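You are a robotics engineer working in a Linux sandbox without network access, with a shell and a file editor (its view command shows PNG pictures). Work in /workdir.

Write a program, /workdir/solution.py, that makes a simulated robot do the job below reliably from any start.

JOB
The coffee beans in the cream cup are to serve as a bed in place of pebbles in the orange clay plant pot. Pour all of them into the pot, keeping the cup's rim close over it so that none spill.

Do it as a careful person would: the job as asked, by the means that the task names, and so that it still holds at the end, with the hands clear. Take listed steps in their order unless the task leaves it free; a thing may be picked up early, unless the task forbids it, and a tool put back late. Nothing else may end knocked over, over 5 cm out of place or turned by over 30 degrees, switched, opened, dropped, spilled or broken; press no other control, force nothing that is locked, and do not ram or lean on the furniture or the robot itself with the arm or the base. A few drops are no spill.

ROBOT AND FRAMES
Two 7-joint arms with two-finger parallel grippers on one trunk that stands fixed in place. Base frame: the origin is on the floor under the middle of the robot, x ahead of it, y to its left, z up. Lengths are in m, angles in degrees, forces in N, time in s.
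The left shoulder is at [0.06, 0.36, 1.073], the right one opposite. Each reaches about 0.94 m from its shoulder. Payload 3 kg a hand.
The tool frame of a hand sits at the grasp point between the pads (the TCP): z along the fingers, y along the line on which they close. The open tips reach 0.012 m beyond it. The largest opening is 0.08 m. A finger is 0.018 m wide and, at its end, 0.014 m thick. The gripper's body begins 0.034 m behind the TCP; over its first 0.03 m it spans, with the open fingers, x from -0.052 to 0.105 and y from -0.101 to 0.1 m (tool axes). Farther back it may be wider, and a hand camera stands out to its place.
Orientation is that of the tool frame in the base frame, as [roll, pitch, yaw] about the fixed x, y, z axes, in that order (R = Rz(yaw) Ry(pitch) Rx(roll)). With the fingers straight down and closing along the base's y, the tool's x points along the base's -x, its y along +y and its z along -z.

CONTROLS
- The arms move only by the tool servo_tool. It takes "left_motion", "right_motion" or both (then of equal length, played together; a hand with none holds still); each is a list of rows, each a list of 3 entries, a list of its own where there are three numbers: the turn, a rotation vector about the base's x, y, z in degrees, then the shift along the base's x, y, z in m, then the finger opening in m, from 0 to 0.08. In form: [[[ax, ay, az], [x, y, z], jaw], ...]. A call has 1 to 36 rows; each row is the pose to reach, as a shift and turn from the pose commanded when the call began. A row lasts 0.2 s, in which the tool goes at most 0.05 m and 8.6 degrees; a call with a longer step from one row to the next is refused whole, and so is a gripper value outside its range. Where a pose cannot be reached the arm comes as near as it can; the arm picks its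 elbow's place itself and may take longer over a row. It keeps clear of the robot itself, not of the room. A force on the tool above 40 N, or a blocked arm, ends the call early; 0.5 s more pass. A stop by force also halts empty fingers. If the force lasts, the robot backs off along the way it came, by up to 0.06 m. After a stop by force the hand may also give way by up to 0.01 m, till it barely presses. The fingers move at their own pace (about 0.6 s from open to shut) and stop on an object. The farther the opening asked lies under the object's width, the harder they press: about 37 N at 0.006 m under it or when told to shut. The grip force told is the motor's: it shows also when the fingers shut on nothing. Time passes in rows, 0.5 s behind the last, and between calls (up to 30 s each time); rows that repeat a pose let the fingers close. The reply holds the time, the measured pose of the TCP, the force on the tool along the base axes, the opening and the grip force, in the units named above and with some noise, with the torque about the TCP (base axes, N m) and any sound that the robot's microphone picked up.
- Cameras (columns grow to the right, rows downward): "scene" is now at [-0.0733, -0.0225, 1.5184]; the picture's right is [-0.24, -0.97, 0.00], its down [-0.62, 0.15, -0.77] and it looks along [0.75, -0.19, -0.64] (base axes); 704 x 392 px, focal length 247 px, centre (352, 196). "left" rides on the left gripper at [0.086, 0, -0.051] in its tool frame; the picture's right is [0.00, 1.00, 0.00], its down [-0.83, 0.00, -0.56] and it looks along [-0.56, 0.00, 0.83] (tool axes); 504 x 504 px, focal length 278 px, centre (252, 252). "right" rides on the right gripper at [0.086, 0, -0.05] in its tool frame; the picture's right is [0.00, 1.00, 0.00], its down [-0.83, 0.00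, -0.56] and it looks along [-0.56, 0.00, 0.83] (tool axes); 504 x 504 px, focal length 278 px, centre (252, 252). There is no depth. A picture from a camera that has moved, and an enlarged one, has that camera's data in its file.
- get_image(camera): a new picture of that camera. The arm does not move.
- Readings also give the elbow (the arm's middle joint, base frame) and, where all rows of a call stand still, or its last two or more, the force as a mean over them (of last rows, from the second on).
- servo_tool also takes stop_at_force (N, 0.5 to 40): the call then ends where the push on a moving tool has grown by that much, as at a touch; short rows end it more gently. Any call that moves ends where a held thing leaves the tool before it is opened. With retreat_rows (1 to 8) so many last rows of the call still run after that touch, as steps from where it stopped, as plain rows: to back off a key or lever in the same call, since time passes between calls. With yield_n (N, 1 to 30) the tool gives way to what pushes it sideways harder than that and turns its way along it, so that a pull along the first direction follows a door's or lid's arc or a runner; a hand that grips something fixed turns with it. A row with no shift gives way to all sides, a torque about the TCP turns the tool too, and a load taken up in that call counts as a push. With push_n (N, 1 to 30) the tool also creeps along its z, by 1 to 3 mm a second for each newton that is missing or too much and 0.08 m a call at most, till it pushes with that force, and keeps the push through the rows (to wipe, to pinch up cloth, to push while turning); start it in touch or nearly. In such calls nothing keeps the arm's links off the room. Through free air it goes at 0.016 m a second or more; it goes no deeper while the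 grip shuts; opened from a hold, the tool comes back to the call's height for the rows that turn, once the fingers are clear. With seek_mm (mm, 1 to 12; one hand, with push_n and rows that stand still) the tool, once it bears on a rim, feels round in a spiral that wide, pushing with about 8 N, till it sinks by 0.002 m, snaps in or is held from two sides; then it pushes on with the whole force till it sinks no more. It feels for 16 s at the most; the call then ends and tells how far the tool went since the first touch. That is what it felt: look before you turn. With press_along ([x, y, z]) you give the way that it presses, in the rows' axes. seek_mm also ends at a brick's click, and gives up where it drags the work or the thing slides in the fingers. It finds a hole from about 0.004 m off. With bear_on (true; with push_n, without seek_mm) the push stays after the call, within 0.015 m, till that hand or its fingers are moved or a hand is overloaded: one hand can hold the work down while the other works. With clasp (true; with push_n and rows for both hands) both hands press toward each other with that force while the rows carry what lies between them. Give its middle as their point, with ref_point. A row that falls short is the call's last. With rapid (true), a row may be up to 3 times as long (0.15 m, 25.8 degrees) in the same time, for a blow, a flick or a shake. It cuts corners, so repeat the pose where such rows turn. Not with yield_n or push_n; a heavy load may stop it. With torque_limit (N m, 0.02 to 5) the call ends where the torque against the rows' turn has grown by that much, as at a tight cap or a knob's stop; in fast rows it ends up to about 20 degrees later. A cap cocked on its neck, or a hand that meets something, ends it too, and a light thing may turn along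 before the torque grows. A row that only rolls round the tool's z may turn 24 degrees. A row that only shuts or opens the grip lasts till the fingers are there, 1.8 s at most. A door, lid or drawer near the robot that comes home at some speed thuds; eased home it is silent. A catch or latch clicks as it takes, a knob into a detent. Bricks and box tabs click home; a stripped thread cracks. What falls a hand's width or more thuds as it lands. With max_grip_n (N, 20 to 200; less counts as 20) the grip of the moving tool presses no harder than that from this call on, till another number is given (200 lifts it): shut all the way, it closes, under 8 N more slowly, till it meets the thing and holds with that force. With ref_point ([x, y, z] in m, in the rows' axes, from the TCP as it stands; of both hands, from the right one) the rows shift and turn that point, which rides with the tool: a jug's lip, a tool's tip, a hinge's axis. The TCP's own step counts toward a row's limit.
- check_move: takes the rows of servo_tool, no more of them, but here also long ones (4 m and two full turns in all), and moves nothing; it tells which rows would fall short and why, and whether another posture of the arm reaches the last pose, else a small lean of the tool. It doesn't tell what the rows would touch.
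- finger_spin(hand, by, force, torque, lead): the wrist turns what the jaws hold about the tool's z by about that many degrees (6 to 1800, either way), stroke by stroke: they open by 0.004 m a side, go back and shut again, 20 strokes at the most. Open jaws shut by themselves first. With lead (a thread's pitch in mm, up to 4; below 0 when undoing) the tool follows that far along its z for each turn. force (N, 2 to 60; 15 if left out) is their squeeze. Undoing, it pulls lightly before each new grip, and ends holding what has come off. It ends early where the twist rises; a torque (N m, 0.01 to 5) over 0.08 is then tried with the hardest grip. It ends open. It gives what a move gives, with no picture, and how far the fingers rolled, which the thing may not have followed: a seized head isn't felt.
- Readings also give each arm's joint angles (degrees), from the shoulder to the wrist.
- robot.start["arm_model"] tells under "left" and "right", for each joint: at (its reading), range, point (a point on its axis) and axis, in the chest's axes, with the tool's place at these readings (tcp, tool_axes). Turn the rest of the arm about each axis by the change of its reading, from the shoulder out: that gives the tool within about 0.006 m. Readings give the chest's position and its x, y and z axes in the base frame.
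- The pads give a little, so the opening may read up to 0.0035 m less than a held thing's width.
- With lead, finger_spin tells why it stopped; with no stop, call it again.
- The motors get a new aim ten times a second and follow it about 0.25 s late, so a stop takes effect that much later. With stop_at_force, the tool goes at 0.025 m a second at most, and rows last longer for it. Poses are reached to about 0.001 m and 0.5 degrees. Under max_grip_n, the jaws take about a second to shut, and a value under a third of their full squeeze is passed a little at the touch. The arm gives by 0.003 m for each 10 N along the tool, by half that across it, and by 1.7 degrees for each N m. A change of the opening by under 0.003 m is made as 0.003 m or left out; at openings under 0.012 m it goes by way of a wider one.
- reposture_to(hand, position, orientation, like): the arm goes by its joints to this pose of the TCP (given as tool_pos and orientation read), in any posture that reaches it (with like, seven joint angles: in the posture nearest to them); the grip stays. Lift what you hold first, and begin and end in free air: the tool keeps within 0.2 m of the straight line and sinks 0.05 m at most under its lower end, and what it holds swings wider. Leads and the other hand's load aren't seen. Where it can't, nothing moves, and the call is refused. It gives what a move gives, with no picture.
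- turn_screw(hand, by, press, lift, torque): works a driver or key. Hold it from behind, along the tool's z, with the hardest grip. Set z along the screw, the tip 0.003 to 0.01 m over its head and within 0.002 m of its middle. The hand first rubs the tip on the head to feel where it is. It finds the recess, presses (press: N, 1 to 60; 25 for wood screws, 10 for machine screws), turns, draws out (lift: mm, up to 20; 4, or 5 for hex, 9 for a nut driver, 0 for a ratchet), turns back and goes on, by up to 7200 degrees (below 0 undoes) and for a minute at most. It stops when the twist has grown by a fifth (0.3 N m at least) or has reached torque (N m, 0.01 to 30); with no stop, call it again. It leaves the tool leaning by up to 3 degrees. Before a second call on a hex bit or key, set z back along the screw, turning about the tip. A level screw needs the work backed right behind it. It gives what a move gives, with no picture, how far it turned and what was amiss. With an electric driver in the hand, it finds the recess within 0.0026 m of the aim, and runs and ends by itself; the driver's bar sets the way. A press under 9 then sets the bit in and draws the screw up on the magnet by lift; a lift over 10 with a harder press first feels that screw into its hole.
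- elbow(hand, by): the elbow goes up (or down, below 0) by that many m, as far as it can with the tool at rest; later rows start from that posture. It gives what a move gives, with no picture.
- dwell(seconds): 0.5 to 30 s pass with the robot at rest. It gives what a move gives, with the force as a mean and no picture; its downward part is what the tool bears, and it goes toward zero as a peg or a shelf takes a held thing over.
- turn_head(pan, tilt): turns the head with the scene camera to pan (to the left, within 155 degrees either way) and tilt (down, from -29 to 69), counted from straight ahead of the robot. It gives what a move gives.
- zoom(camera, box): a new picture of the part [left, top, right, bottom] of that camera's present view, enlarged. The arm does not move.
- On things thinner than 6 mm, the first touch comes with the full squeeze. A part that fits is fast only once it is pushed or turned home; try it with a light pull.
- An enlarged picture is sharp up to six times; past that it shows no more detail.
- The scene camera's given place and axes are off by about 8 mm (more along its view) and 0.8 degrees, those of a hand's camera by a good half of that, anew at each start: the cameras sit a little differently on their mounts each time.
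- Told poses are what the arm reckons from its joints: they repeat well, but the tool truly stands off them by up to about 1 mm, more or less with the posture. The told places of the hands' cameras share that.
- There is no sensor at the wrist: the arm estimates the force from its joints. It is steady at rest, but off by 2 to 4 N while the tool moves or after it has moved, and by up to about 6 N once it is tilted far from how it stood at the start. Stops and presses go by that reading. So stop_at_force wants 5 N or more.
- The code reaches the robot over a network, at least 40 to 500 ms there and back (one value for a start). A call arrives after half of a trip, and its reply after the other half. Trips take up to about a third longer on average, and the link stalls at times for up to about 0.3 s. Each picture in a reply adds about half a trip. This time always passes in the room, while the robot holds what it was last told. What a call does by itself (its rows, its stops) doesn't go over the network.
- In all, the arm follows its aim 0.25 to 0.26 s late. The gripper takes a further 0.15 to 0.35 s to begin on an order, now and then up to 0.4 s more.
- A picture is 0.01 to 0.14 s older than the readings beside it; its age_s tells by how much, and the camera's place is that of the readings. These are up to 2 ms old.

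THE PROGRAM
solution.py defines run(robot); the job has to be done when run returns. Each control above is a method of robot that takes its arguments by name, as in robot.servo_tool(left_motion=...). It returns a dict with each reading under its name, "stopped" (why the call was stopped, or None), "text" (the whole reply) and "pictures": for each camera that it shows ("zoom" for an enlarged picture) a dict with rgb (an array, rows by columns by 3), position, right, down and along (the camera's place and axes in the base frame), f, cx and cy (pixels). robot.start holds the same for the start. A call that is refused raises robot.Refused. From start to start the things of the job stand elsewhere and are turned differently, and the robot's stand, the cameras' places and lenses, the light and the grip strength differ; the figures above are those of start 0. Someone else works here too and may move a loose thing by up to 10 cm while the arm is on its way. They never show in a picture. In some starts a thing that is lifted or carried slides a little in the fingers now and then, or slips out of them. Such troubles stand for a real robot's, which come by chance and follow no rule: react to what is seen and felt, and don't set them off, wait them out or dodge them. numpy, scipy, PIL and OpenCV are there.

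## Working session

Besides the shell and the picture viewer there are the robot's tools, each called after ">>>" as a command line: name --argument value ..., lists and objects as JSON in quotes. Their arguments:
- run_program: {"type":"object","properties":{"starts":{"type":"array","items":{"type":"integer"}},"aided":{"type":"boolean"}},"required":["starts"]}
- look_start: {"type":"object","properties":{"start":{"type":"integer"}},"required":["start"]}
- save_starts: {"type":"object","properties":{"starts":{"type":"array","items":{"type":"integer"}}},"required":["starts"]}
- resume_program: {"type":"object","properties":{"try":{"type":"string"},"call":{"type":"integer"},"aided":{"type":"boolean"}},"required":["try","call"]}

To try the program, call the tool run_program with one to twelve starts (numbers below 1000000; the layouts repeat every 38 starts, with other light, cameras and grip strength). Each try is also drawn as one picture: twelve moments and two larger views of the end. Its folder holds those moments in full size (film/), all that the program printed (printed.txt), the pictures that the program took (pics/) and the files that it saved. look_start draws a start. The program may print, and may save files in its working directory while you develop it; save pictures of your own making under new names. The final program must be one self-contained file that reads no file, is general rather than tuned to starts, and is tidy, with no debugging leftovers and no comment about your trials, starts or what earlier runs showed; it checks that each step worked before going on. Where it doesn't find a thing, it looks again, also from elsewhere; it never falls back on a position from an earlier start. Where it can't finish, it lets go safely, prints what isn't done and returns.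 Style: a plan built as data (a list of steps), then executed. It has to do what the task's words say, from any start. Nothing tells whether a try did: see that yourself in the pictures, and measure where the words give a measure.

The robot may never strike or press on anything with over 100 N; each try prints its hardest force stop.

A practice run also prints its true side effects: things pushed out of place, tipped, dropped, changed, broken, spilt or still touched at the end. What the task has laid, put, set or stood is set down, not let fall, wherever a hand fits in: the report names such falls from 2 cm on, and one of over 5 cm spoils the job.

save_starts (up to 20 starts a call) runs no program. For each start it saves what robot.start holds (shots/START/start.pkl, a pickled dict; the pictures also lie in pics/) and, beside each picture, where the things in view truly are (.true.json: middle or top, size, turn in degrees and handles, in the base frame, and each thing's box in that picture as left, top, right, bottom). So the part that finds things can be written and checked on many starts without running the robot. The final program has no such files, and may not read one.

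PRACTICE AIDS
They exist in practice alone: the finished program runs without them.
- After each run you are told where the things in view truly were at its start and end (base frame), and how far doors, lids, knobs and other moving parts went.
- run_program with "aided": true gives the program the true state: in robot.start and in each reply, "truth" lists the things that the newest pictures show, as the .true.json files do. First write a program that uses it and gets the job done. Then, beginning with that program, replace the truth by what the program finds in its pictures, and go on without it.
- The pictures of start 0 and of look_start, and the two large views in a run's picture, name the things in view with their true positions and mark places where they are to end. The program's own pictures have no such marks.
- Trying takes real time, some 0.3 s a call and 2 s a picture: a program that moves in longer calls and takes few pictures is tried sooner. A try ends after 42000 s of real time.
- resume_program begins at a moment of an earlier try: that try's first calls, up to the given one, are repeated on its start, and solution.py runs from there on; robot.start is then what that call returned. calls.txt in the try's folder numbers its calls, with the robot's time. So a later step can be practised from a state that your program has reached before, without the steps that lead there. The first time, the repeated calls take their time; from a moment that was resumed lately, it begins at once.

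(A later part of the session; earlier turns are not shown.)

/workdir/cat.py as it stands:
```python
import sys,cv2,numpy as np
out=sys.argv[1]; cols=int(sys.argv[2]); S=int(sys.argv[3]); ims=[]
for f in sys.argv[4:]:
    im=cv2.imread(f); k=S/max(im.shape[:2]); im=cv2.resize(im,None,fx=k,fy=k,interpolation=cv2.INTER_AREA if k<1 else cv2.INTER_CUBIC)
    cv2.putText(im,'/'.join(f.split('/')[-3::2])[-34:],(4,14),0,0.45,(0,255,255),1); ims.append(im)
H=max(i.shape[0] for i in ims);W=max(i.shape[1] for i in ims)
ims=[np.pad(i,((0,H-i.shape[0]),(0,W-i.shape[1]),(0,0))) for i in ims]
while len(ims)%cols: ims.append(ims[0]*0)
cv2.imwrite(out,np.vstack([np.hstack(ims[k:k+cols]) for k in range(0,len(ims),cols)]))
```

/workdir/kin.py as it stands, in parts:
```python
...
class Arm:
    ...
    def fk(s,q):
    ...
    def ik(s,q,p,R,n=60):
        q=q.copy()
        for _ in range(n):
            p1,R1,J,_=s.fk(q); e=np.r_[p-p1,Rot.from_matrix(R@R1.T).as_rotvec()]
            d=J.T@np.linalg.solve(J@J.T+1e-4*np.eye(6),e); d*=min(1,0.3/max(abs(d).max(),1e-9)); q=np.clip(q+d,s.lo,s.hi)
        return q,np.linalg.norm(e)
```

```bash
cd /workdir; R=runs/004_start0; sed -n '1,4p;16,76p' $R/printed.txt | cut -c1-200; ls $R $R/pics | tr '\n' ' '; python cat.py v/a.png 2 800 $R/pics/*zoom.png
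```

```text
[  15.5614925   -39.24949887   -0.8061342   162.60377639    3.51894759
   -3.35544706 -183.98366048] 3.194929676269362e-16
time_s: 5.5
left_tool_pos: [0.4509, 0.1794, 1.3929]
right_opening: 0.0799
right_gripper_force: 0.1
right_joint angles: [16.1, -39.2, -3.4, 162.6, -5.3, -3.4, -177.2]
right_elbow: [-0.0689, -0.402, 1.37]
chest position: [0.0002, 0.0002, 1.0729]
chest axes: [[1.0, 0.0, 0.0], [0.0, 1.0, 0.0], [0.0, 0.0, 1.0]]
head pan, tilt: [-13.9, 39.5]
6.3 1 [0.4998, -0.2501, 1.1996] [-179.6, -60.0, 14.6] [16.1, -39.2, -3.4, 162.6, -5.3, -3.5, -177.2] None
7.1 1 [0.4998, -0.2501, 1.1995] [-179.6, -60.0, 14.6] [16.1, -39.2, -3.4, 162.6, -5.3, -3.5, -177.2] None
7.8 1 [0.4998, -0.2501, 1.1996] [-179.6, -60.0, 14.6] [16.1, -39.2, -3.4, 162.6, -5.3, -3.5, -177.2] None
8.6 1 [0.5296, -0.2501, 1.1899] [179.6, -60.0, 15.4] [16.8, -31.6, -5.2, 159.0, -6.3, -7.4, -177.6] None
9.5 1 [0.56, -0.2497, 1.1797] [179.5, -59.9, 15.5] [18.7, -24.7, -8.1, 155.1, -7.2, -10.4, -177.8] None
10.2 1 [0.5892, -0.2496, 1.1693] [179.5, -59.9, 15.5] [22.4, -18.2, -12.7, 150.9, -8.6, -12.9, -177.6] None
11.0 1 [0.6197, -0.2497, 1.1598] [179.5, -59.9, 15.4] [29.3, -12.2, -20.7, 146.1, -11.5, -14.5, -175.8] None
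12.0 1 [0.6501, -0.25, 1.1499] [179.5, -59.9, 15.5] [42.4, -6.5, -36.2, 140.7, -20.3, -15.7, -168.3] None
13.2 2 [0.6497, -0.2501, 1.1496] [179.1, -60.1, 23.9] [79.9, -14.3, -76.9, 137.6, -42.4, -13.7, -160.9] None
14.3 2 [0.6502, -0.2502, 1.1498] [179.2, -59.9, 31.6] [89.1, -28.4, -84.4, 135.7, -48.2, -6.7, -169.4] None
15.3 2 [0.6501, -0.2495, 1.1499] [179.8, -59.9, 39.1] [92.7, -44.1, -85.0, 133.8, -51.8, 3.1, -179.4] None
16.2 2 [0.65, -0.249, 1.1507] [179.4, -59.9, 47.4] [94.9, -57.3, -83.5, 131.8, -51.4, 13.5, -190.7] None
17.2 2 [0.65, -0.2492, 1.1498] [179.2, -60.1, 55.6] [97.0, -68.5, -81.7, 129.3, -50.3, 23.8, -201.0] None
18.2 2 [0.6192, -0.2196, 1.1607] [-176.6, -66.1, 58.7] [98.9, -81.3, -79.1, 132.1, -55.7, 27.8, -201.0] None
19.1 2 [0.59, -0.1899, 1.1698] [-173.3, -71.9, 62.5] [100.6, -88.1, -78.2, 135.3, -53.3, 27.9, -206.1] None
20.1 2 [0.5599, -0.1606, 1.1793] [-168.6, -77.9, 64.8] [103.8, -97.3, -77.5, 137.6, -54.3, 29.8, -208.7] None
20.9 2 [0.5516, -0.1514, 1.1832] [-167.5, -78.9, 65.1] [104.6, -98.0, -77.3, 138.3, -54.0, 29.4, -208.9] None
21.6 2 [0.5431, -0.1421, 1.1866] [-166.5, -79.9, 65.0] [105.2, -98.3, -77.3, 139.2, -54.2, 28.4, -208.7] None
24.0 3 [0.5348, -0.1343, 1.1893] [-114.7, -67.8, 15.2] [105.1, -94.9, -77.0, 140.0, -43.8, 27.0, -198.6] None
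25.2 3 [0.5266, -0.126, 1.1922] [-102.6, -51.2, 5.1] [105.5, -93.7, -76.6, 140.5, -36.7, 26.9, -186.6] None
26.4 3 [0.5177, -0.1167, 1.195] [-96.9, -34.2, 1.3] [105.3, -90.3, -76.3, 141.9, -25.1, 24.1, -178.1] None
27.5 3 [0.5085, -0.1089, 1.1976] [-93.0, -17.2, 0.0] [105.1, -88.2, -75.7, 143.5, -13.6, 21.8, -170.3] None
28.7 3 [0.501, -0.1008, 1.2005] [-89.9, 0.3, -0.1] [105.8, -88.1, -75.3, 144.8, -6.4, 19.4, -159.0] None
29.7 2 [0.5005, -0.1002, 1.1993] [-101.7, 0.1, -0.2] [103.0, -77.0, -71.9, 142.5, -7.2, 25.1, -152.8] None
30.7 2 [0.5006, -0.0998, 1.1995] [-114.0, 0.0, -0.3] [100.6, -66.6, -68.2, 138.9, -8.5, 32.6, -147.0] None
31.6 2 [0.5, -0.1005, 1.1994] [-126.0, -0.1, -0.4] [98.5, -57.7, -64.7, 134.7, -10.3, 40.9, -142.3] None
32.6 2 [0.5, -0.0997, 1.1998] [-138.0, -0.2, 0.1] [97.7, -49.7, -62.0, 129.5, -12.4, 50.2, -138.9] None
33.6 2 [0.4988, -0.0992, 1.1997] [-150.1, -0.2, 0.0] [97.5, -41.8, -59.8, 124.2, -14.5, 59.4, -136.0] None
34.8 3 [0.5, -0.1001, 1.1995] [-155.1, 3.9, -17.9] [91.0, -35.4, -54.6, 124.6, -13.2, 58.5, -119.1] None
36.0 3 [0.5002, -0.0996, 1.1997] [-161.3, 5.9, -36.0] [85.1, -29.4, -49.1, 123.2, -12.5, 60.6, -101.7] None
37.1 3 [0.5005, -0.1007, 1.2001] [-168.2, 6.0, -54.3] [80.5, -23.7, -44.6, 119.9, -11.8, 65.6, -84.7] None
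38.3 3 [0.5005, -0.0998, 1.2002] [-174.7, 3.8, -72.4] [77.1, -18.0, -41.4, 115.3, -10.4, 72.3, -68.3] None
39.5 3 [0.5007, -0.1009, 1.2003] [-179.7, 0.1, -89.8] [74.5, -12.6, -39.7, 110.1, -8.2, 79.5, -53.2] None
40.5 2 [0.5189, -0.1119, 1.1946] [-171.8, 3.8, -92.7] [74.7, -17.5, -40.5, 116.8, -14.2, 68.3, -48.1] None
41.5 2 [0.5374, -0.125, 1.1874] [-164.3, 8.5, -95.6] [71.4, -20.8, -39.7, 123.2, -19.2, 56.4, -43.3] None
42.4 2 [0.5564, -0.1375, 1.1819] [-156.5, 12.7, -97.3] [67.6, -22.1, -39.0, 128.6, -25.0, 44.4, -38.3] None
43.4 2 [0.5749, -0.1496, 1.1746] [-148.9, 17.7, -98.6] [63.0, -21.5, -38.6, 133.3, -31.1, 31.2, -32.1] None
44.4 2 [0.5937, -0.1619, 1.1682] [-141.0, 22.6, -99.0] [56.5, -18.4, -37.2, 136.4, -39.5, 17.2, -23.0] None
45.4 2 [0.613, -0.1752, 1.1624] [-132.9, 27.6, -98.8] [42.9, -12.3, -30.4, 136.0, -56.9, 3.1, -3.4] None
46.5 2 [0.6309, -0.1874, 1.1565] [-124.5, 32.7, -97.7] [32.3, -5.4, -23.2, 122.3, -121.5, -2.5, 65.8] None
47.5 2 [0.6503, -0.1997, 1.1501] [-115.3, 37.2, -96.0] [51.7, -5.0, -38.8, 121.0, -151.4, 8.3, 99.7] None
48.3 1 [0.6499, -0.2, 1.1501] [-115.4, 37.1, -102.4] [47.7, -6.2, -34.7, 124.5, -132.8, 14.0, 83.5] None
49.0 1 [0.6503, -0.1994, 1.1496] [-115.5, 37.0, -108.5] [46.9, -6.9, -32.2, 126.9, -121.1, 20.7, 75.2] None
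49.8 1 [0.6499, -0.2001, 1.1501] [-115.5, 37.2, -114.8] [47.2, -7.4, -30.0, 128.3, -112.3, 28.0, 70.7] None
50.7 1 [0.65, -0.1998, 1.1501] [-115.5, 37.1, -120.9] [47.8, -7.0, -28.2, 128.5, -105.2, 35.0, 68.1] None
51.5 1 [0.6504, -0.1994, 1.1492] [-115.5, 37.2, -127.1] [48.6, -5.8, -26.5, 127.8, -99.0, 41.8, 67.0] None
52.2 1 [0.6499, -0.2002, 1.15] [-115.6, 37.4, -133.5] [49.4, -4.3, -24.9, 126.4, -93.2, 48.7, 66.3] None
53.0 1 [0.6497, -0.1998, 1.1497] [-115.6, 37.4, -139.7] [50.2, -2.2, -23.6, 124.2, -87.9, 55.1, 66.1] None
53.7 1 [0.6496, -0.2, 1.1498] [-115.6, 37.4, -145.8] [50.8, 0.2, -22.6, 121.5, -83.0, 61.1, 66.2] None
54.5 1 [0.6744, -0.2116, 1.1495] [-115.6, 37.3, -141.3] [48.3, 1.5, -24.5, 120.3, -86.8, 53.2, 65.3] None
55.3 1 [0.6992, -0.2241, 1.1499] [-115.6, 37.4, -136.0] [45.5, 3.1, -26.6, 118.5, -91.1, 44.2, 64.9] None
56.0 1 [0.725, -0.2368, 1.1502] [-115.3, 36.9, -131.0] [42.5, 6.0, -28.4, 115.3, -94.9, 35.5, 64.5] None
56.8 1 [0.7502, -0.2493, 1.15] [-115.3, 36.9, -126.1] [39.2, 9.6, -30.0, 111.0, -98.9, 26.3, 65.6] None
57.7 1 [0.7758, -0.2621, 1.1495] [-115.5, 36.8, -121.1] [35.4, 14.1, -31.1, 105.3, -103.2, 16.7, 67.7] None
runs/004_start0: calls.txt film film.png log.pkl pics printed.txt solution.py  runs/004_start0/pics: 000_left.json 000_left.png 000_right.json 000_right.png 000_scene.json 000_scene.png 003_right.json 003_right.png 026_zoom.json 026_zoom.png 033_zoom.json 033_zoom.png 040_zoom.json 040_zoom.png 047_zoom.json 047_zoom.png 
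```

View /workdir/v/a.png

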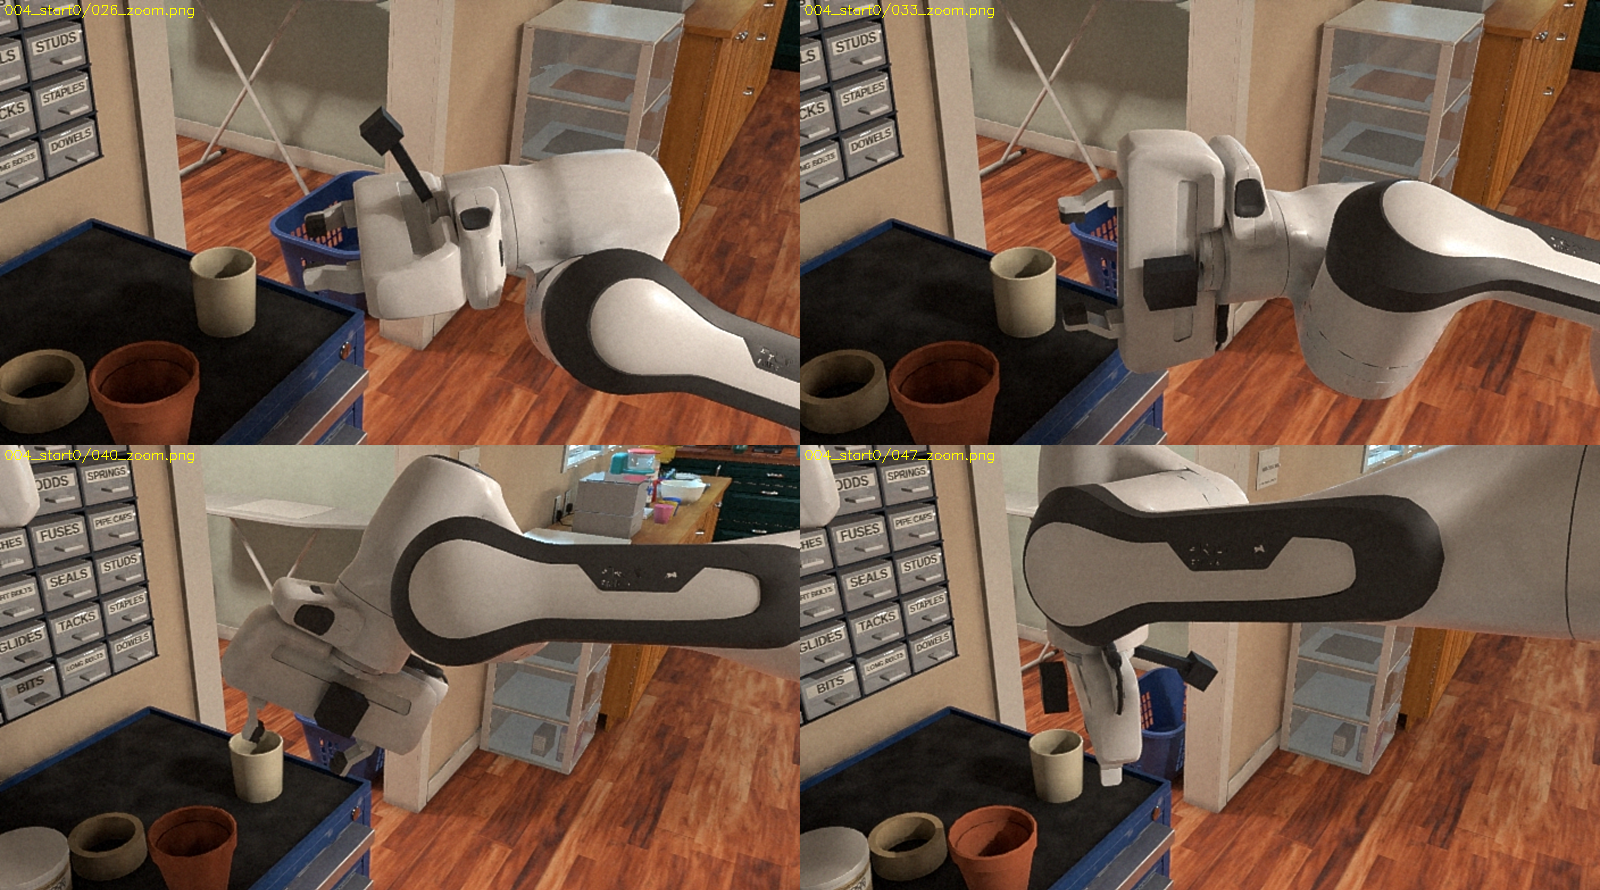

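```bash
cd /workdir; cat > fitik.py <<'E'
import pickle,numpy as np
from kin import *
np.set_printoptions(precision=1,suppress=True,linewidth=160)
s=pickle.load(open('shots/0/start.pkl','rb'));A=Arm(s,'right')
L=pickle.load(open('runs/004_start0/log.pkl','rb'))
for (h,n0,a),(h,n,b) in zip(L,L[1:]):
    q=np.radians(a['right_joint angles']);q1=np.radians(b['right_joint angles'])
    p0,R0,_,_=A.fk(q);p1,R1,J,_=A.fk(q1);rv=Rot.from_matrix(R1@R0.T).as_rotvec()
    qq=q.copy()
    for k in range(1,n+1):
        qq,e=A.ik(qq,p0+(p1-p0)*k/n,Rot.from_rotvec(rv*k/n).as_matrix()@R0,n=8)
    N=np.linalg.svd(J)[2][-1]
    d=(q1-qq)@N
    mid=(A.lo+A.hi)/2
    print(n,np.degrees(q1),'err',np.degrees(q1-qq),'g_mid %.2f'%(np.sign(d)*N@((mid-q1)/((A.hi-A.lo)/2)**2)),'g_home %.2f'%(np.sign(d)*N@(A.at-q1)),'fk %.1f'%(1e3*np.linalg.norm(p1-b['right_tool_pos'])))
E
python fitik.py
```

```text
1 [  16.1  -39.2   -3.4  162.6   -5.3   -3.5 -177.2] err [-0. -0.  0.  0.  0. -0. -0.] g_mid -0.17 g_home -1.91 fk 0.5
1 [  16.1  -39.2   -3.4  162.6   -5.3   -3.5 -177.2] err [0. 0. 0. 0. 0. 0. 0.] g_mid 0.00 g_home 0.00 fk 0.6
1 [  16.1  -39.2   -3.4  162.6   -5.3   -3.5 -177.2] err [0. 0. 0. 0. 0. 0. 0.] g_mid 0.00 g_home 0.00 fk 0.5
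1 [  16.8  -31.6   -5.2  159.    -6.3   -7.4 -177.6] err [-0.   0.  -0.2 -0.  -0.7  0.   0.6] g_mid 0.17 g_home 2.00 fk 1.2
1 [  18.7  -24.7   -8.1  155.1   -7.2  -10.4 -177.8] err [-0.1  0.  -0.1 -0.  -0.7  0.   0.6] g_mid 0.18 g_home 2.07 fk 0.8
1 [  22.4  -18.2  -12.7  150.9   -8.6  -12.9 -177.6] err [-0.2  0.   0.  -0.  -0.8 -0.   0.7] g_mid 0.19 g_home 2.14 fk 1.1
1 [  29.3  -12.2  -20.7  146.1  -11.5  -14.5 -175.8] err [-0.3  0.   0.2 -0.  -0.7 -0.   0.6] g_mid 0.20 g_home 2.16 fk 0.8
1 [  42.4   -6.5  -36.2  140.7  -20.3  -15.7 -168.3] err [-0.4  0.   0.3 -0.  -0.5 -0.   0.5] g_mid 0.21 g_home 2.10 fk 0.2
2 [  79.9  -14.3  -76.9  137.6  -42.4  -13.7 -160.9] err [-0.2 -0.3  0.8  0.6  3.3  0.1 -3.2] g_mid -0.11 g_home -1.32 fk 0.3
2 [  89.1  -28.4  -84.4  135.7  -48.2   -6.7 -169.4] err [-0.   0.   0.   0.   0.1 -0.  -0.1] g_mid -0.12 g_home -1.35 fk 0.3
2 [  92.7  -44.1  -85.   133.8  -51.8    3.1 -179.4] err [-0.   0.1  0.   0.   0.2 -0.  -0.1] g_mid -0.10 g_home -1.38 fk 0.5
2 [  94.9  -57.3  -83.5  131.8  -51.4   13.5 -190.7] err [-0.   0.1 -0.   0.   0.2 -0.1 -0.1] g_mid -0.05 g_home -1.27 fk 0.8
2 [  97.   -68.5  -81.7  129.3  -50.3   23.8 -201. ] err [ 0.2 -0.9  0.1 -0.2 -1.4  0.6  0.9] g_mid -0.01 g_home 1.11 fk 0.6
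2 [  98.9  -81.3  -79.1  132.1  -55.7   27.8 -201. ] err [ 1.2 -5.1  0.6 -0.9 -7.4  3.7  4.6] g_mid -0.08 g_home 0.81 fk 0.5
2 [ 100.6  -88.1  -78.2  135.3  -53.3   27.9 -206.1] err [-0.   0.1 -0.   0.   0.1 -0.1 -0.1] g_mid 0.09 g_home -0.84 fk 0.5
2 [ 103.8  -97.3  -77.5  137.6  -54.3   29.8 -208.7] err [ 0.3 -1.   0.1 -0.2 -1.3  0.7  0.3] g_mid -0.12 g_home 0.73 fk 0.6
2 [ 104.6  -98.   -77.3  138.3  -54.    29.4 -208.9] err [-0.  0. -0.  0.  0. -0. -0.] g_mid 0.12 g_home -0.74 fk 0.6
2 [ 105.2  -98.3  -77.3  139.2  -54.2   28.4 -208.7] err [-0.  0. -0.  0.  0. -0. -0.] g_mid 0.12 g_home -0.75 fk 0.8
3 [ 105.1  -94.9  -77.   140.   -43.8   27.  -198.6] err [-0.6  2.2 -0.2  0.4  3.4 -1.5 -2.2] g_mid 0.08 g_home -0.93 fk 0.7
3 [ 105.5  -93.7  -76.6  140.5  -36.7   26.9 -186.6] err [ 0.  -0.1 -0.  -0.  -0.1  0.   0.1] g_mid -0.07 g_home 0.95 fk 0.7
3 [ 105.3  -90.3  -76.3  141.9  -25.1   24.1 -178.1] err [-0.6  2.3  0.2  0.4  4.6 -1.  -3.3] g_mid 0.04 g_home -1.05 fk 0.4
3 [ 105.1  -88.2  -75.7  143.5  -13.6   21.8 -170.3] err [-0.5  1.8  0.4  0.2  4.3 -0.5 -3.1] g_mid 0.03 g_home -1.10 fk 0.5
3 [ 105.8  -88.1  -75.3  144.8   -6.4   19.4 -159. ] err [ 0.  -0.2 -0.1 -0.  -0.4  0.   0.3] g_mid -0.04 g_home 1.07 fk 0.8
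2 [ 103.   -77.   -71.9  142.5   -7.2   25.1 -152.8] err [ 0.1 -0.2 -0.  -0.  -0.4  0.   0.3] g_mid -0.06 g_home 0.93 fk 0.6
2 [ 100.6  -66.6  -68.2  138.9   -8.5   32.6 -147. ] err [ 0.1 -0.1 -0.  -0.  -0.2  0.   0.2] g_mid -0.08 g_home 0.76 fk 1.2
2 [  98.5  -57.7  -64.7  134.7  -10.3   40.9 -142.3] err [ 0.  -0.1 -0.  -0.  -0.1  0.   0.1] g_mid -0.10 g_home 0.56 fk 1.0
2 [  97.7  -49.7  -62.   129.5  -12.4   50.2 -138.9] err [ 0.  -0.  -0.  -0.  -0.1  0.   0.1] g_mid -0.12 g_home 0.35 fk 0.4
2 [  97.5  -41.8  -59.8  124.2  -14.5   59.4 -136. ] err [-0.   0.1  0.   0.   0.1 -0.  -0.1] g_mid 0.14 g_home -0.10 fk 0.8
3 [  91.   -35.4  -54.6  124.6  -13.2   58.5 -119.1] err [-0.2  0.2  0.1  0.   0.3 -0.  -0.2] g_mid 0.15 g_home 0.21 fk 0.6
3 [  85.1  -29.4  -49.1  123.2  -12.5   60.6 -101.7] err [-0.3  0.2  0.2  0.   0.2 -0.  -0.2] g_mid 0.16 g_home 0.53 fk 0.5
3 [ 80.5 -23.7 -44.6 119.9 -11.8  65.6 -84.7] err [-0.4  0.2  0.3  0.   0.2 -0.  -0.2] g_mid 0.18 g_home 0.80 fk 1.0
3 [ 77.1 -18.  -41.4 115.3 -10.4  72.3 -68.3] err [-0.6  0.2  0.5  0.   0.3 -0.  -0.2] g_mid 0.18 g_home 1.01 fk 0.6
3 [ 74.5 -12.6 -39.7 110.1  -8.2  79.5 -53.2] err [-0.7  0.1  0.6  0.   0.2 -0.  -0.2] g_mid 0.18 g_home 1.15 fk 0.4
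2 [ 74.7 -17.5 -40.5 116.8 -14.2  68.3 -48.1] err [ 2.1 -0.5 -1.8 -0.  -0.8  0.2  0.6] g_mid -0.18 g_home -1.07 fk 1.3
2 [ 71.4 -20.8 -39.7 123.2 -19.2  56.4 -43.3] err [-0.3  0.1  0.3  0.   0.2 -0.  -0.1] g_mid 0.17 g_home 0.95 fk 0.4
2 [ 67.6 -22.1 -39.  128.6 -25.   44.4 -38.3] err [-0.3  0.1  0.3  0.   0.2 -0.1 -0.1] g_mid 0.16 g_home 0.86 fk 0.5
2 [ 63.  -21.5 -38.6 133.3 -31.1  31.2 -32.1] err [-0.4  0.1  0.4  0.   0.3 -0.1 -0.2] g_mid 0.14 g_home 0.78 fk 0.3
2 [ 56.5 -18.4 -37.2 136.4 -39.5  17.2 -23. ] err [-0.3  0.1  0.2  0.   0.2 -0.1 -0.1] g_mid 0.12 g_home 0.75 fk 0.6
2 [ 42.9 -12.3 -30.4 136.  -56.9   3.1  -3.4] err [-0.  0.  0.  0.  0. -0. -0.] g_mid 0.11 g_home 0.77 fk 0.5
2 [  32.3   -5.4  -23.2  122.3 -121.5   -2.5   65.8] err [ 2.3 -0.1 -2.3  0.2  0.5  0.2 -0.7] g_mid 0.02 g_home -0.02 fk 0.8
2 [  51.7   -5.   -38.8  121.  -151.4    8.3   99.7] err [ 8.  -0.5 -7.9  0.3  1.3  0.4 -2. ] g_mid -0.03 g_home -0.39 fk 0.3
1 [  47.7   -6.2  -34.7  124.5 -132.8   14.    83.5] err [ 0.1 -0.  -0.1  0.   0.   0.  -0. ] g_mid -0.06 g_home -0.58 fk 0.4
1 [  46.9   -6.9  -32.2  126.9 -121.1   20.7   75.2] err [ 0.2 -0.  -0.2  0.   0.   0.  -0. ] g_mid -0.08 g_home -0.71 fk 1.0
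1 [  47.2   -7.4  -30.   128.3 -112.3   28.    70.7] err [-0.  0.  0. -0.  0. -0.  0.] g_mid 0.09 g_home 0.78 fk 1.2
1 [  47.8   -7.   -28.2  128.5 -105.2   35.    68.1] err [-0.1  0.   0.1 -0.   0.  -0.   0. ] g_mid 0.10 g_home 0.83 fk 0.4
1 [ 48.6  -5.8 -26.5 127.8 -99.   41.8  67. ] err [-0.2  0.   0.2 -0.   0.  -0.   0. ] g_mid 0.11 g_home 0.86 fk 0.2
1 [ 49.4  -4.3 -24.9 126.4 -93.2  48.7  66.3] err [-0.2  0.   0.2 -0.   0.  -0.   0. ] g_mid 0.11 g_home 0.88 fk 0.6
1 [ 50.2  -2.2 -23.6 124.2 -87.9  55.1  66.1] err [-0.2  0.   0.2  0.   0.  -0.  -0. ] g_mid 0.11 g_home 0.88 fk 0.9
1 [ 50.8   0.2 -22.6 121.5 -83.   61.1  66.2] err [-0.2 -0.   0.2 -0.  -0.   0.   0. ] g_mid 0.11 g_home 0.87 fk 0.7
1 [ 48.3   1.5 -24.5 120.3 -86.8  53.2  65.3] err [-0.3 -0.   0.3 -0.  -0.   0.   0. ] g_mid 0.11 g_home 0.86 fk 0.9
1 [ 45.5   3.1 -26.6 118.5 -91.1  44.2  64.9] err [-0.2 -0.   0.3  0.  -0.   0.  -0. ] g_mid 0.11 g_home 0.86 fk 0.6
1 [ 42.5   6.  -28.4 115.3 -94.9  35.5  64.5] err [-0.4 -0.   0.4  0.  -0.   0.  -0. ] g_mid 0.11 g_home 0.86 fk 0.6
1 [ 39.2   9.6 -30.  111.  -98.9  26.3  65.6] err [-0.3 -0.   0.3  0.  -0.   0.1 -0. ] g_mid 0.12 g_home 0.89 fk 0.9
1 [  35.4   14.1  -31.1  105.3 -103.2   16.7   67.7] err [-0.3 -0.1  0.4  0.  -0.   0.1 -0. ] g_mid 0.15 g_home 0.99 fk 0.5
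1 [  30.9   19.2  -31.1   97.9 -109.1    7.6   72.3] err [-0.4 -0.1  0.5  0.  -0.   0.1 -0.1] g_mid 0.20 g_home 1.25 fk 1.8
1 [  23.8   24.9  -27.8   87.8 -118.7   -0.8   80.2] err [-0.4 -0.1  0.6  0.1  0.2  0.2 -0.4] g_mid 0.34 g_home 1.95 fk 1.2
1 [  11.2   30.   -15.7   76.7 -130.4   -6.1   86.8] err [-1.  -0.3  1.1  0.6  1.9  0.4 -2.5] g_mid 0.44 g_home 2.51 fk 1.5
1 [  14.4   34.3  -22.1   71.6 -124.1   -9.3   84.3] err [-0.1 -0.1  0.1  0.1  0.3  0.1 -0.4] g_mid 0.46 g_home 2.58 fk 0.6
1 [  19.1   40.1  -32.5   65.4 -116.2  -14.2   83.8] err [ 0.  -0.  -0.   0.1  0.2  0.  -0.2] g_mid 0.44 g_home 2.40 fk 0.8
1 [  23.    48.9  -46.4   55.6 -109.7  -21.4   90.3] err [-0.2 -0.1  0.4 -0.2 -0.7  0.1  0.5] g_mid -0.27 g_home -1.51 fk 1.1
1 [  19.8   62.1  -62.2   33.5 -109.8  -30.8  111.2] err [-1.7  0.9  1.  -4.  -4.  -0.5  4.5] g_mid -0.74 g_home -2.99 fk 0.5
1 [  19.8   62.2  -62.1   33.4 -109.7  -30.6  111.1] err [ 0. -0.  0.  0.  0.  0. -0.] g_mid 0.75 g_home 2.97 fk 1.3
1 [  20.    62.6  -63.4   33.6 -108.   -30.7  110.5] err [ 0.2  0.1 -0.7  0.2  0.9 -0.1 -0.3] g_mid 0.74 g_home 2.95 fk 0.2
1 [  21.2   63.7  -68.4   35.1 -101.5  -31.6  108.2] err [ 0.9  0.6 -3.   1.3  4.2 -0.6 -1.8] g_mid 0.58 g_home 2.43 fk 0.5
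1 [  21.    64.1  -69.1   34.6 -100.4  -31.7  108. ] err [ 0.   0.2 -0.7 -0.1  0.7 -0.2  0. ] g_mid -0.70 g_home -2.82 fk 0.8
2 [   9.5   33.9  -15.7   72.8 -117.8   -6.9   74.9] err [ -4.9  -2.    6.4   4.4  10.8   2.8 -14.9] g_mid 0.41 g_home 2.12 fk 0.6
2 [   1.4   25.    -1.9   84.  -133.9   -0.8   84.6] err [-0.5 -0.   0.6  0.1  0.4  0.1 -0.6] g_mid 0.33 g_home 1.81 fk 1.5
2 [  -3.    17.6    4.4   94.1 -142.1    2.7   91.3] err [-0.5 -0.   0.6  0.1  0.3  0.1 -0.4] g_mid 0.24 g_home 1.38 fk 0.7
2 [  -5.9   10.9    8.1  102.9 -148.     4.8   97.5] err [-0.4  0.   0.4  0.   0.1  0.  -0.2] g_mid 0.16 g_home 0.88 fk 0.4
2 [  -7.2    4.2   10.   111.1 -152.6    6.3  103. ] err [-0.1  0.   0.1  0.   0.   0.  -0. ] g_mid 0.05 g_home 0.22 fk 0.7
2 [  -7.1   -2.3   10.3  118.4 -155.7    6.8  107.5] err [ 0.3  0.  -0.3  0.   0.   0.  -0. ] g_mid 0.07 g_home 0.52 fk 0.9
2 [  -6.    -9.     9.7  125.7 -157.8    7.3  110.7] err [ 0.5  0.  -0.5  0.   0.1  0.  -0.2] g_mid 0.19 g_home 1.24 fk 1.0
2 [   4.4  -15.5   -0.6  133.  -154.2    8.3  105.7] err [ 9.7  0.  -9.9  0.7  4.6  1.  -7. ] g_mid 0.22 g_home 1.42 fk 0.3
```

```bash
cd /workdir; cat > geo.py <<'E'
import pickle,json,numpy as np,cv2
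def load(i):
    s=pickle.load(open(f'shots/{i}/start.pkl','rb'));T={}
    for c in ['scene','left','right']:
        for t in json.load(open(f'shots/{i}/pics/000_{c}.true.json'))['things']: T[t['name']]=t
    return s,T
def frame_from(T,REF):
    for n,t in T.items():
        if n in REF and 'axis' in t:
            nn=-np.array(t['axis'][:2]);nn/=np.linalg.norm(nn);tt=np.array([nn[1],-nn[0]])
            return np.array(t['centre'][:2])-REF[n][0]*tt-REF[n][1]*nn,tt,nn
def all_frames():
    n0=np.array([1,1])/2**.5;t0=np.array([1,-1])/2**.5;o0=np.array([0.612,0.089]);REF={};F={}
    D=[load(i) for i in range(38)];F[0]=(o0,t0,n0)
    for it in range(3):
        for i in range(38):
            if i not in F:
                f=frame_from(D[i][1],REF)
                if f is None: continue
                F[i]=f
            o,t,n=F[i]
            for k,v in D[i][1].items():
                if 'axis' in v and k not in REF: d=np.array(v['centre'][:2])-o;REF[k]=(d@t,d@n,v['centre'][2])
    return D,F,REF
def proj(c,P):
    d=P-c['position'];z=d@c['along'];return np.stack([c['cx']+c['f']*(d@c['right'])/z,c['cy']+c['f']*(d@c['down'])/z],-1)
if __name__=='__main__':
    D,F,REF=all_frames()
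    a=np.array(list(REF.values()));print(sorted(set(np.round(a[:,0],2))),sorted(set(np.round(a[:,1],2))),sorted(set(np.round(a[:,2],2))))
    for i in range(38):
        o,t,n=F[i];L=lambda p:np.round([(np.array(p[:2])-o)@t,(np.array(p[:2])-o)@n],3)
        T=D[i][1];print(i,o.round(3),n.round(2),'cup',L(T['coffee bean cup']['centre']),'pot',L(T['clay pot']['centre']),L(T['cabinet green can']['centre']) if 'cabinet green can' in T else '')
    o,t,n=F[0];print([L for L in [np.round([(np.array(p)-o)@t,(np.array(p)-o)@n],3) for p in [(0.68,0.12),(0.609,0.202),(0.521,0.292),(0.497,-0.026)]]])
    ims=[]
    for i,c in [(0,'left'),(31,'left'),(31,'right'),(5,'right'),(14,'left'),(3,'right')]:
        o,t,n=F[i];u,v=np.meshgrid(np.arange(-.5,.5,.002),np.arange(.35,-.35,-.002))
        P=np.dstack([o+u[...,None]*t+v[...,None]*n,u*0+.96]);cam=D[i][0]['pictures'][c];m=proj(cam,P).astype('f4')
        im=cv2.remap(cam['rgb'][:,:,::-1].copy(),m[...,0],m[...,1],1);im[25::50,::4]=(0,255,0);im[::4,::50]=(0,255,0);ims.append(im)
    cv2.imwrite('v/a.png',np.vstack([np.hstack(ims[:3]),np.hstack(ims[3:])]))
E
python geo.py
```

```text
[np.float64(-0.2), np.float64(-0.11), np.float64(-0.03), np.float64(0.05), np.float64(0.22)] [np.float64(0.27)] [np.float64(1.14), np.float64(1.2), np.float64(1.25), np.float64(1.31), np.float64(1.37), np.float64(1.43), np.float64(1.49)]
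0 [0.612 0.089] [0.71 0.71] cup [0.247 0.006] pot [ 0.04  -0.069] 
1 [0.612 0.089] [0.71 0.71] cup [ 0.245 -0.04 ] pot [ 0.1   -0.054] [-0.208  0.11 ]
2 [0.612 0.089] [0.71 0.71] cup [0.277 0.004] pot [-0.009  0.077] 
3 [0.647 0.124] [0.71 0.71] cup [0.204 0.027] pot [-0.087  0.021] [-0.208  0.184]
4 [0.541 0.089] [0.71 0.71] cup [0.235 0.021] pot [-0.144  0.074] Traceback (most recent call last):
  File "/workdir/geo.py", line 31, in <module>
    o,t,n=F[i];L=lambda p:np.round([(np.array(p[:2])-o)@t,(np.array(p[:2])-o)@n],3)
          ~^^^
KeyError: 5
```

View /workdir/v/a.png

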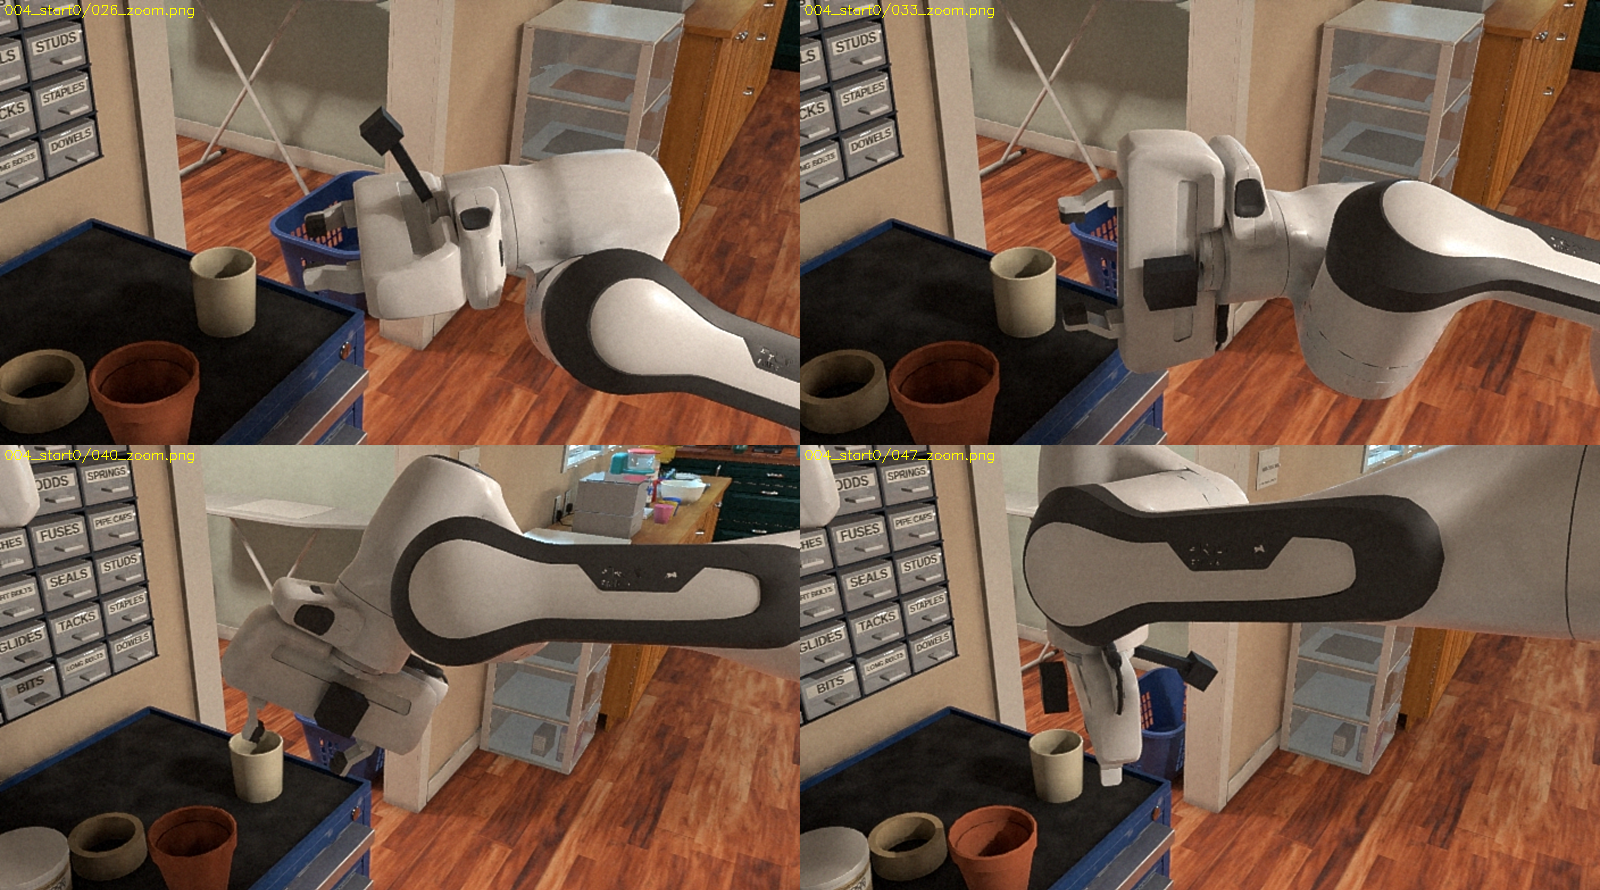

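```bash
cd /workdir; python - <<'E'
import re
s=open('geo.py').read()
s=s.replace("    return D,F,REF","    F.setdefault(5,(np.array([0.56,-0.40]),np.array([0,-1.]),np.array([1.,0])))\n    return D,F,REF").replace("    for i in range(38):\n        o,t,n=F[i];L","    print(set(range(38))-set(F))\n    for i in sorted(F):\n        o,t,n=F[i];L")
open('geo.py','w').write(s)
E
python geo.py
```

```text
[np.float64(-0.2), np.float64(-0.11), np.float64(-0.03), np.float64(0.05), np.float64(0.22)] [np.float64(0.27)] [np.float64(1.14), np.float64(1.2), np.float64(1.25), np.float64(1.31), np.float64(1.37), np.float64(1.43), np.float64(1.49)]
set()
0 [0.612 0.089] [0.71 0.71] cup [0.247 0.006] pot [ 0.04  -0.069] 
1 [0.612 0.089] [0.71 0.71] cup [ 0.245 -0.04 ] pot [ 0.1   -0.054] [-0.208  0.11 ]
2 [0.612 0.089] [0.71 0.71] cup [0.277 0.004] pot [-0.009  0.077] 
3 [0.647 0.124] [0.71 0.71] cup [0.204 0.027] pot [-0.087  0.021] [-0.208  0.184]
4 [0.541 0.089] [0.71 0.71] cup [0.235 0.021] pot [-0.144  0.074] 
5 [ 0.56 -0.4 ] [1. 0.] cup [0.248 0.097] pot [-0.02  -0.029] 
6 [0.612 0.089] [0.71 0.71] cup [0.277 0.143] pot [ 0.174 -0.065] 
7 [0.647 0.124] [0.71 0.71] cup [ 0.205 -0.083] pot [-0.031 -0.072] [-0.208  0.103]
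8 [0.577 0.054] [0.71 0.71] cup [0.198 0.079] pot [-0.024 -0.079] 
9 [0.648 0.125] [0.71 0.71] cup [ 0.248 -0.086] pot [0.234 0.043] [-0.208  0.091]
10 [0.612 0.089] [0.71 0.71] cup [0.209 0.054] pot [-0.115 -0.004] [-0.251  0.144]
11 [0.612 0.089] [0.71 0.71] cup [0.146 0.158] pot [ 0.052 -0.001] 
12 [0.577 0.124] [0.71 0.71] cup [0.206 0.069] pot [ 0.084 -0.035] 
13 [0.612 0.089] [0.71 0.71] cup [ 0.083 -0.085] pot [0.224 0.073] 
14 [0.612 0.159] [0.71 0.71] cup [0.292 0.046] pot [-0.04  -0.004] 
15 [0.612 0.089] [0.71 0.71] cup [ 0.227 -0.018] pot [-0.107  0.049] 
16 [0.647 0.124] [0.71 0.71] cup [ 0.202 -0.047] pot [0.119 0.16 ] [-0.252  0.144]
17 [0.647 0.124] [0.71 0.71] cup [ 0.291 -0.025] pot [0.253 0.107] 
18 [0.647 0.124] [0.71 0.71] cup [0.283 0.088] pot [0.058 0.049] 
19 [0.577 0.125] [0.71 0.71] cup [ 0.177 -0.08 ] pot [0.212 0.079] 
20 [0.612 0.089] [0.71 0.71] cup [0.161 0.105] pot [-0.061  0.031] 
21 [0.612 0.089] [0.71 0.71] cup [0.214 0.161] pot [ 0.033 -0.081] 
22 [0.577 0.053] [0.71 0.71] cup [0.291 0.137] pot [-0.202 -0.049] 
23 [0.612 0.089] [0.71 0.71] cup [ 0.263 -0.028] pot [0.062 0.004] 
24 [0.577 0.054] [0.71 0.71] cup [ 0.267 -0.016] pot [-0.151 -0.015] 
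25 [0.541 0.089] [0.71 0.71] cup [0.207 0.036] pot [-0.008 -0.064] 
26 [0.541 0.089] [0.71 0.71] cup [ 0.227 -0.023] pot [-0.175 -0.011] 
27 [0.612 0.089] [0.71 0.71] cup [ 0.035 -0.021] pot [0.2   0.155] [-0.177  0.143]
28 [0.647 0.124] [0.71 0.71] cup [ 0.287 -0.037] pot [ 0.017 -0.037] 
29 [0.577 0.054] [0.71 0.71] cup [0.263 0.065] pot [ 0.033 -0.053] 
30 [0.612 0.089] [0.71 0.71] cup [ 0.265 -0.023] pot [ 0.04 -0.02] 
31 [0.446 0.08 ] [ 1. -0.] cup [0.232 0.132] pot [-0.108  0.077] 
32 [0.542 0.09 ] [0.71 0.71] cup [ 0.202 -0.066] pot [-0.006  0.022] 
33 [0.612 0.159] [0.71 0.71] cup [0.183 0.131] pot [-0.029 -0.071] 
34 [0.612 0.089] [0.71 0.71] cup [0.204 0.012] pot [-0.167 -0.059] 
35 [0.647 0.124] [0.71 0.71] cup [ 0.296 -0.034] pot [ 0.058 -0.044] [-0.208  0.095]
36 [0.577 0.053] [0.71 0.71] cup [ 0.264 -0.014] pot [-0.088 -0.062] 
37 [0.612 0.09 ] [0.71 0.71] cup [ 0.257 -0.039] pot [-0.064 -0.004] 
[array([0.026, 0.07 ]), array([-0.082,  0.078]), array([-0.208,  0.079]), array([-0.   , -0.163])]
```

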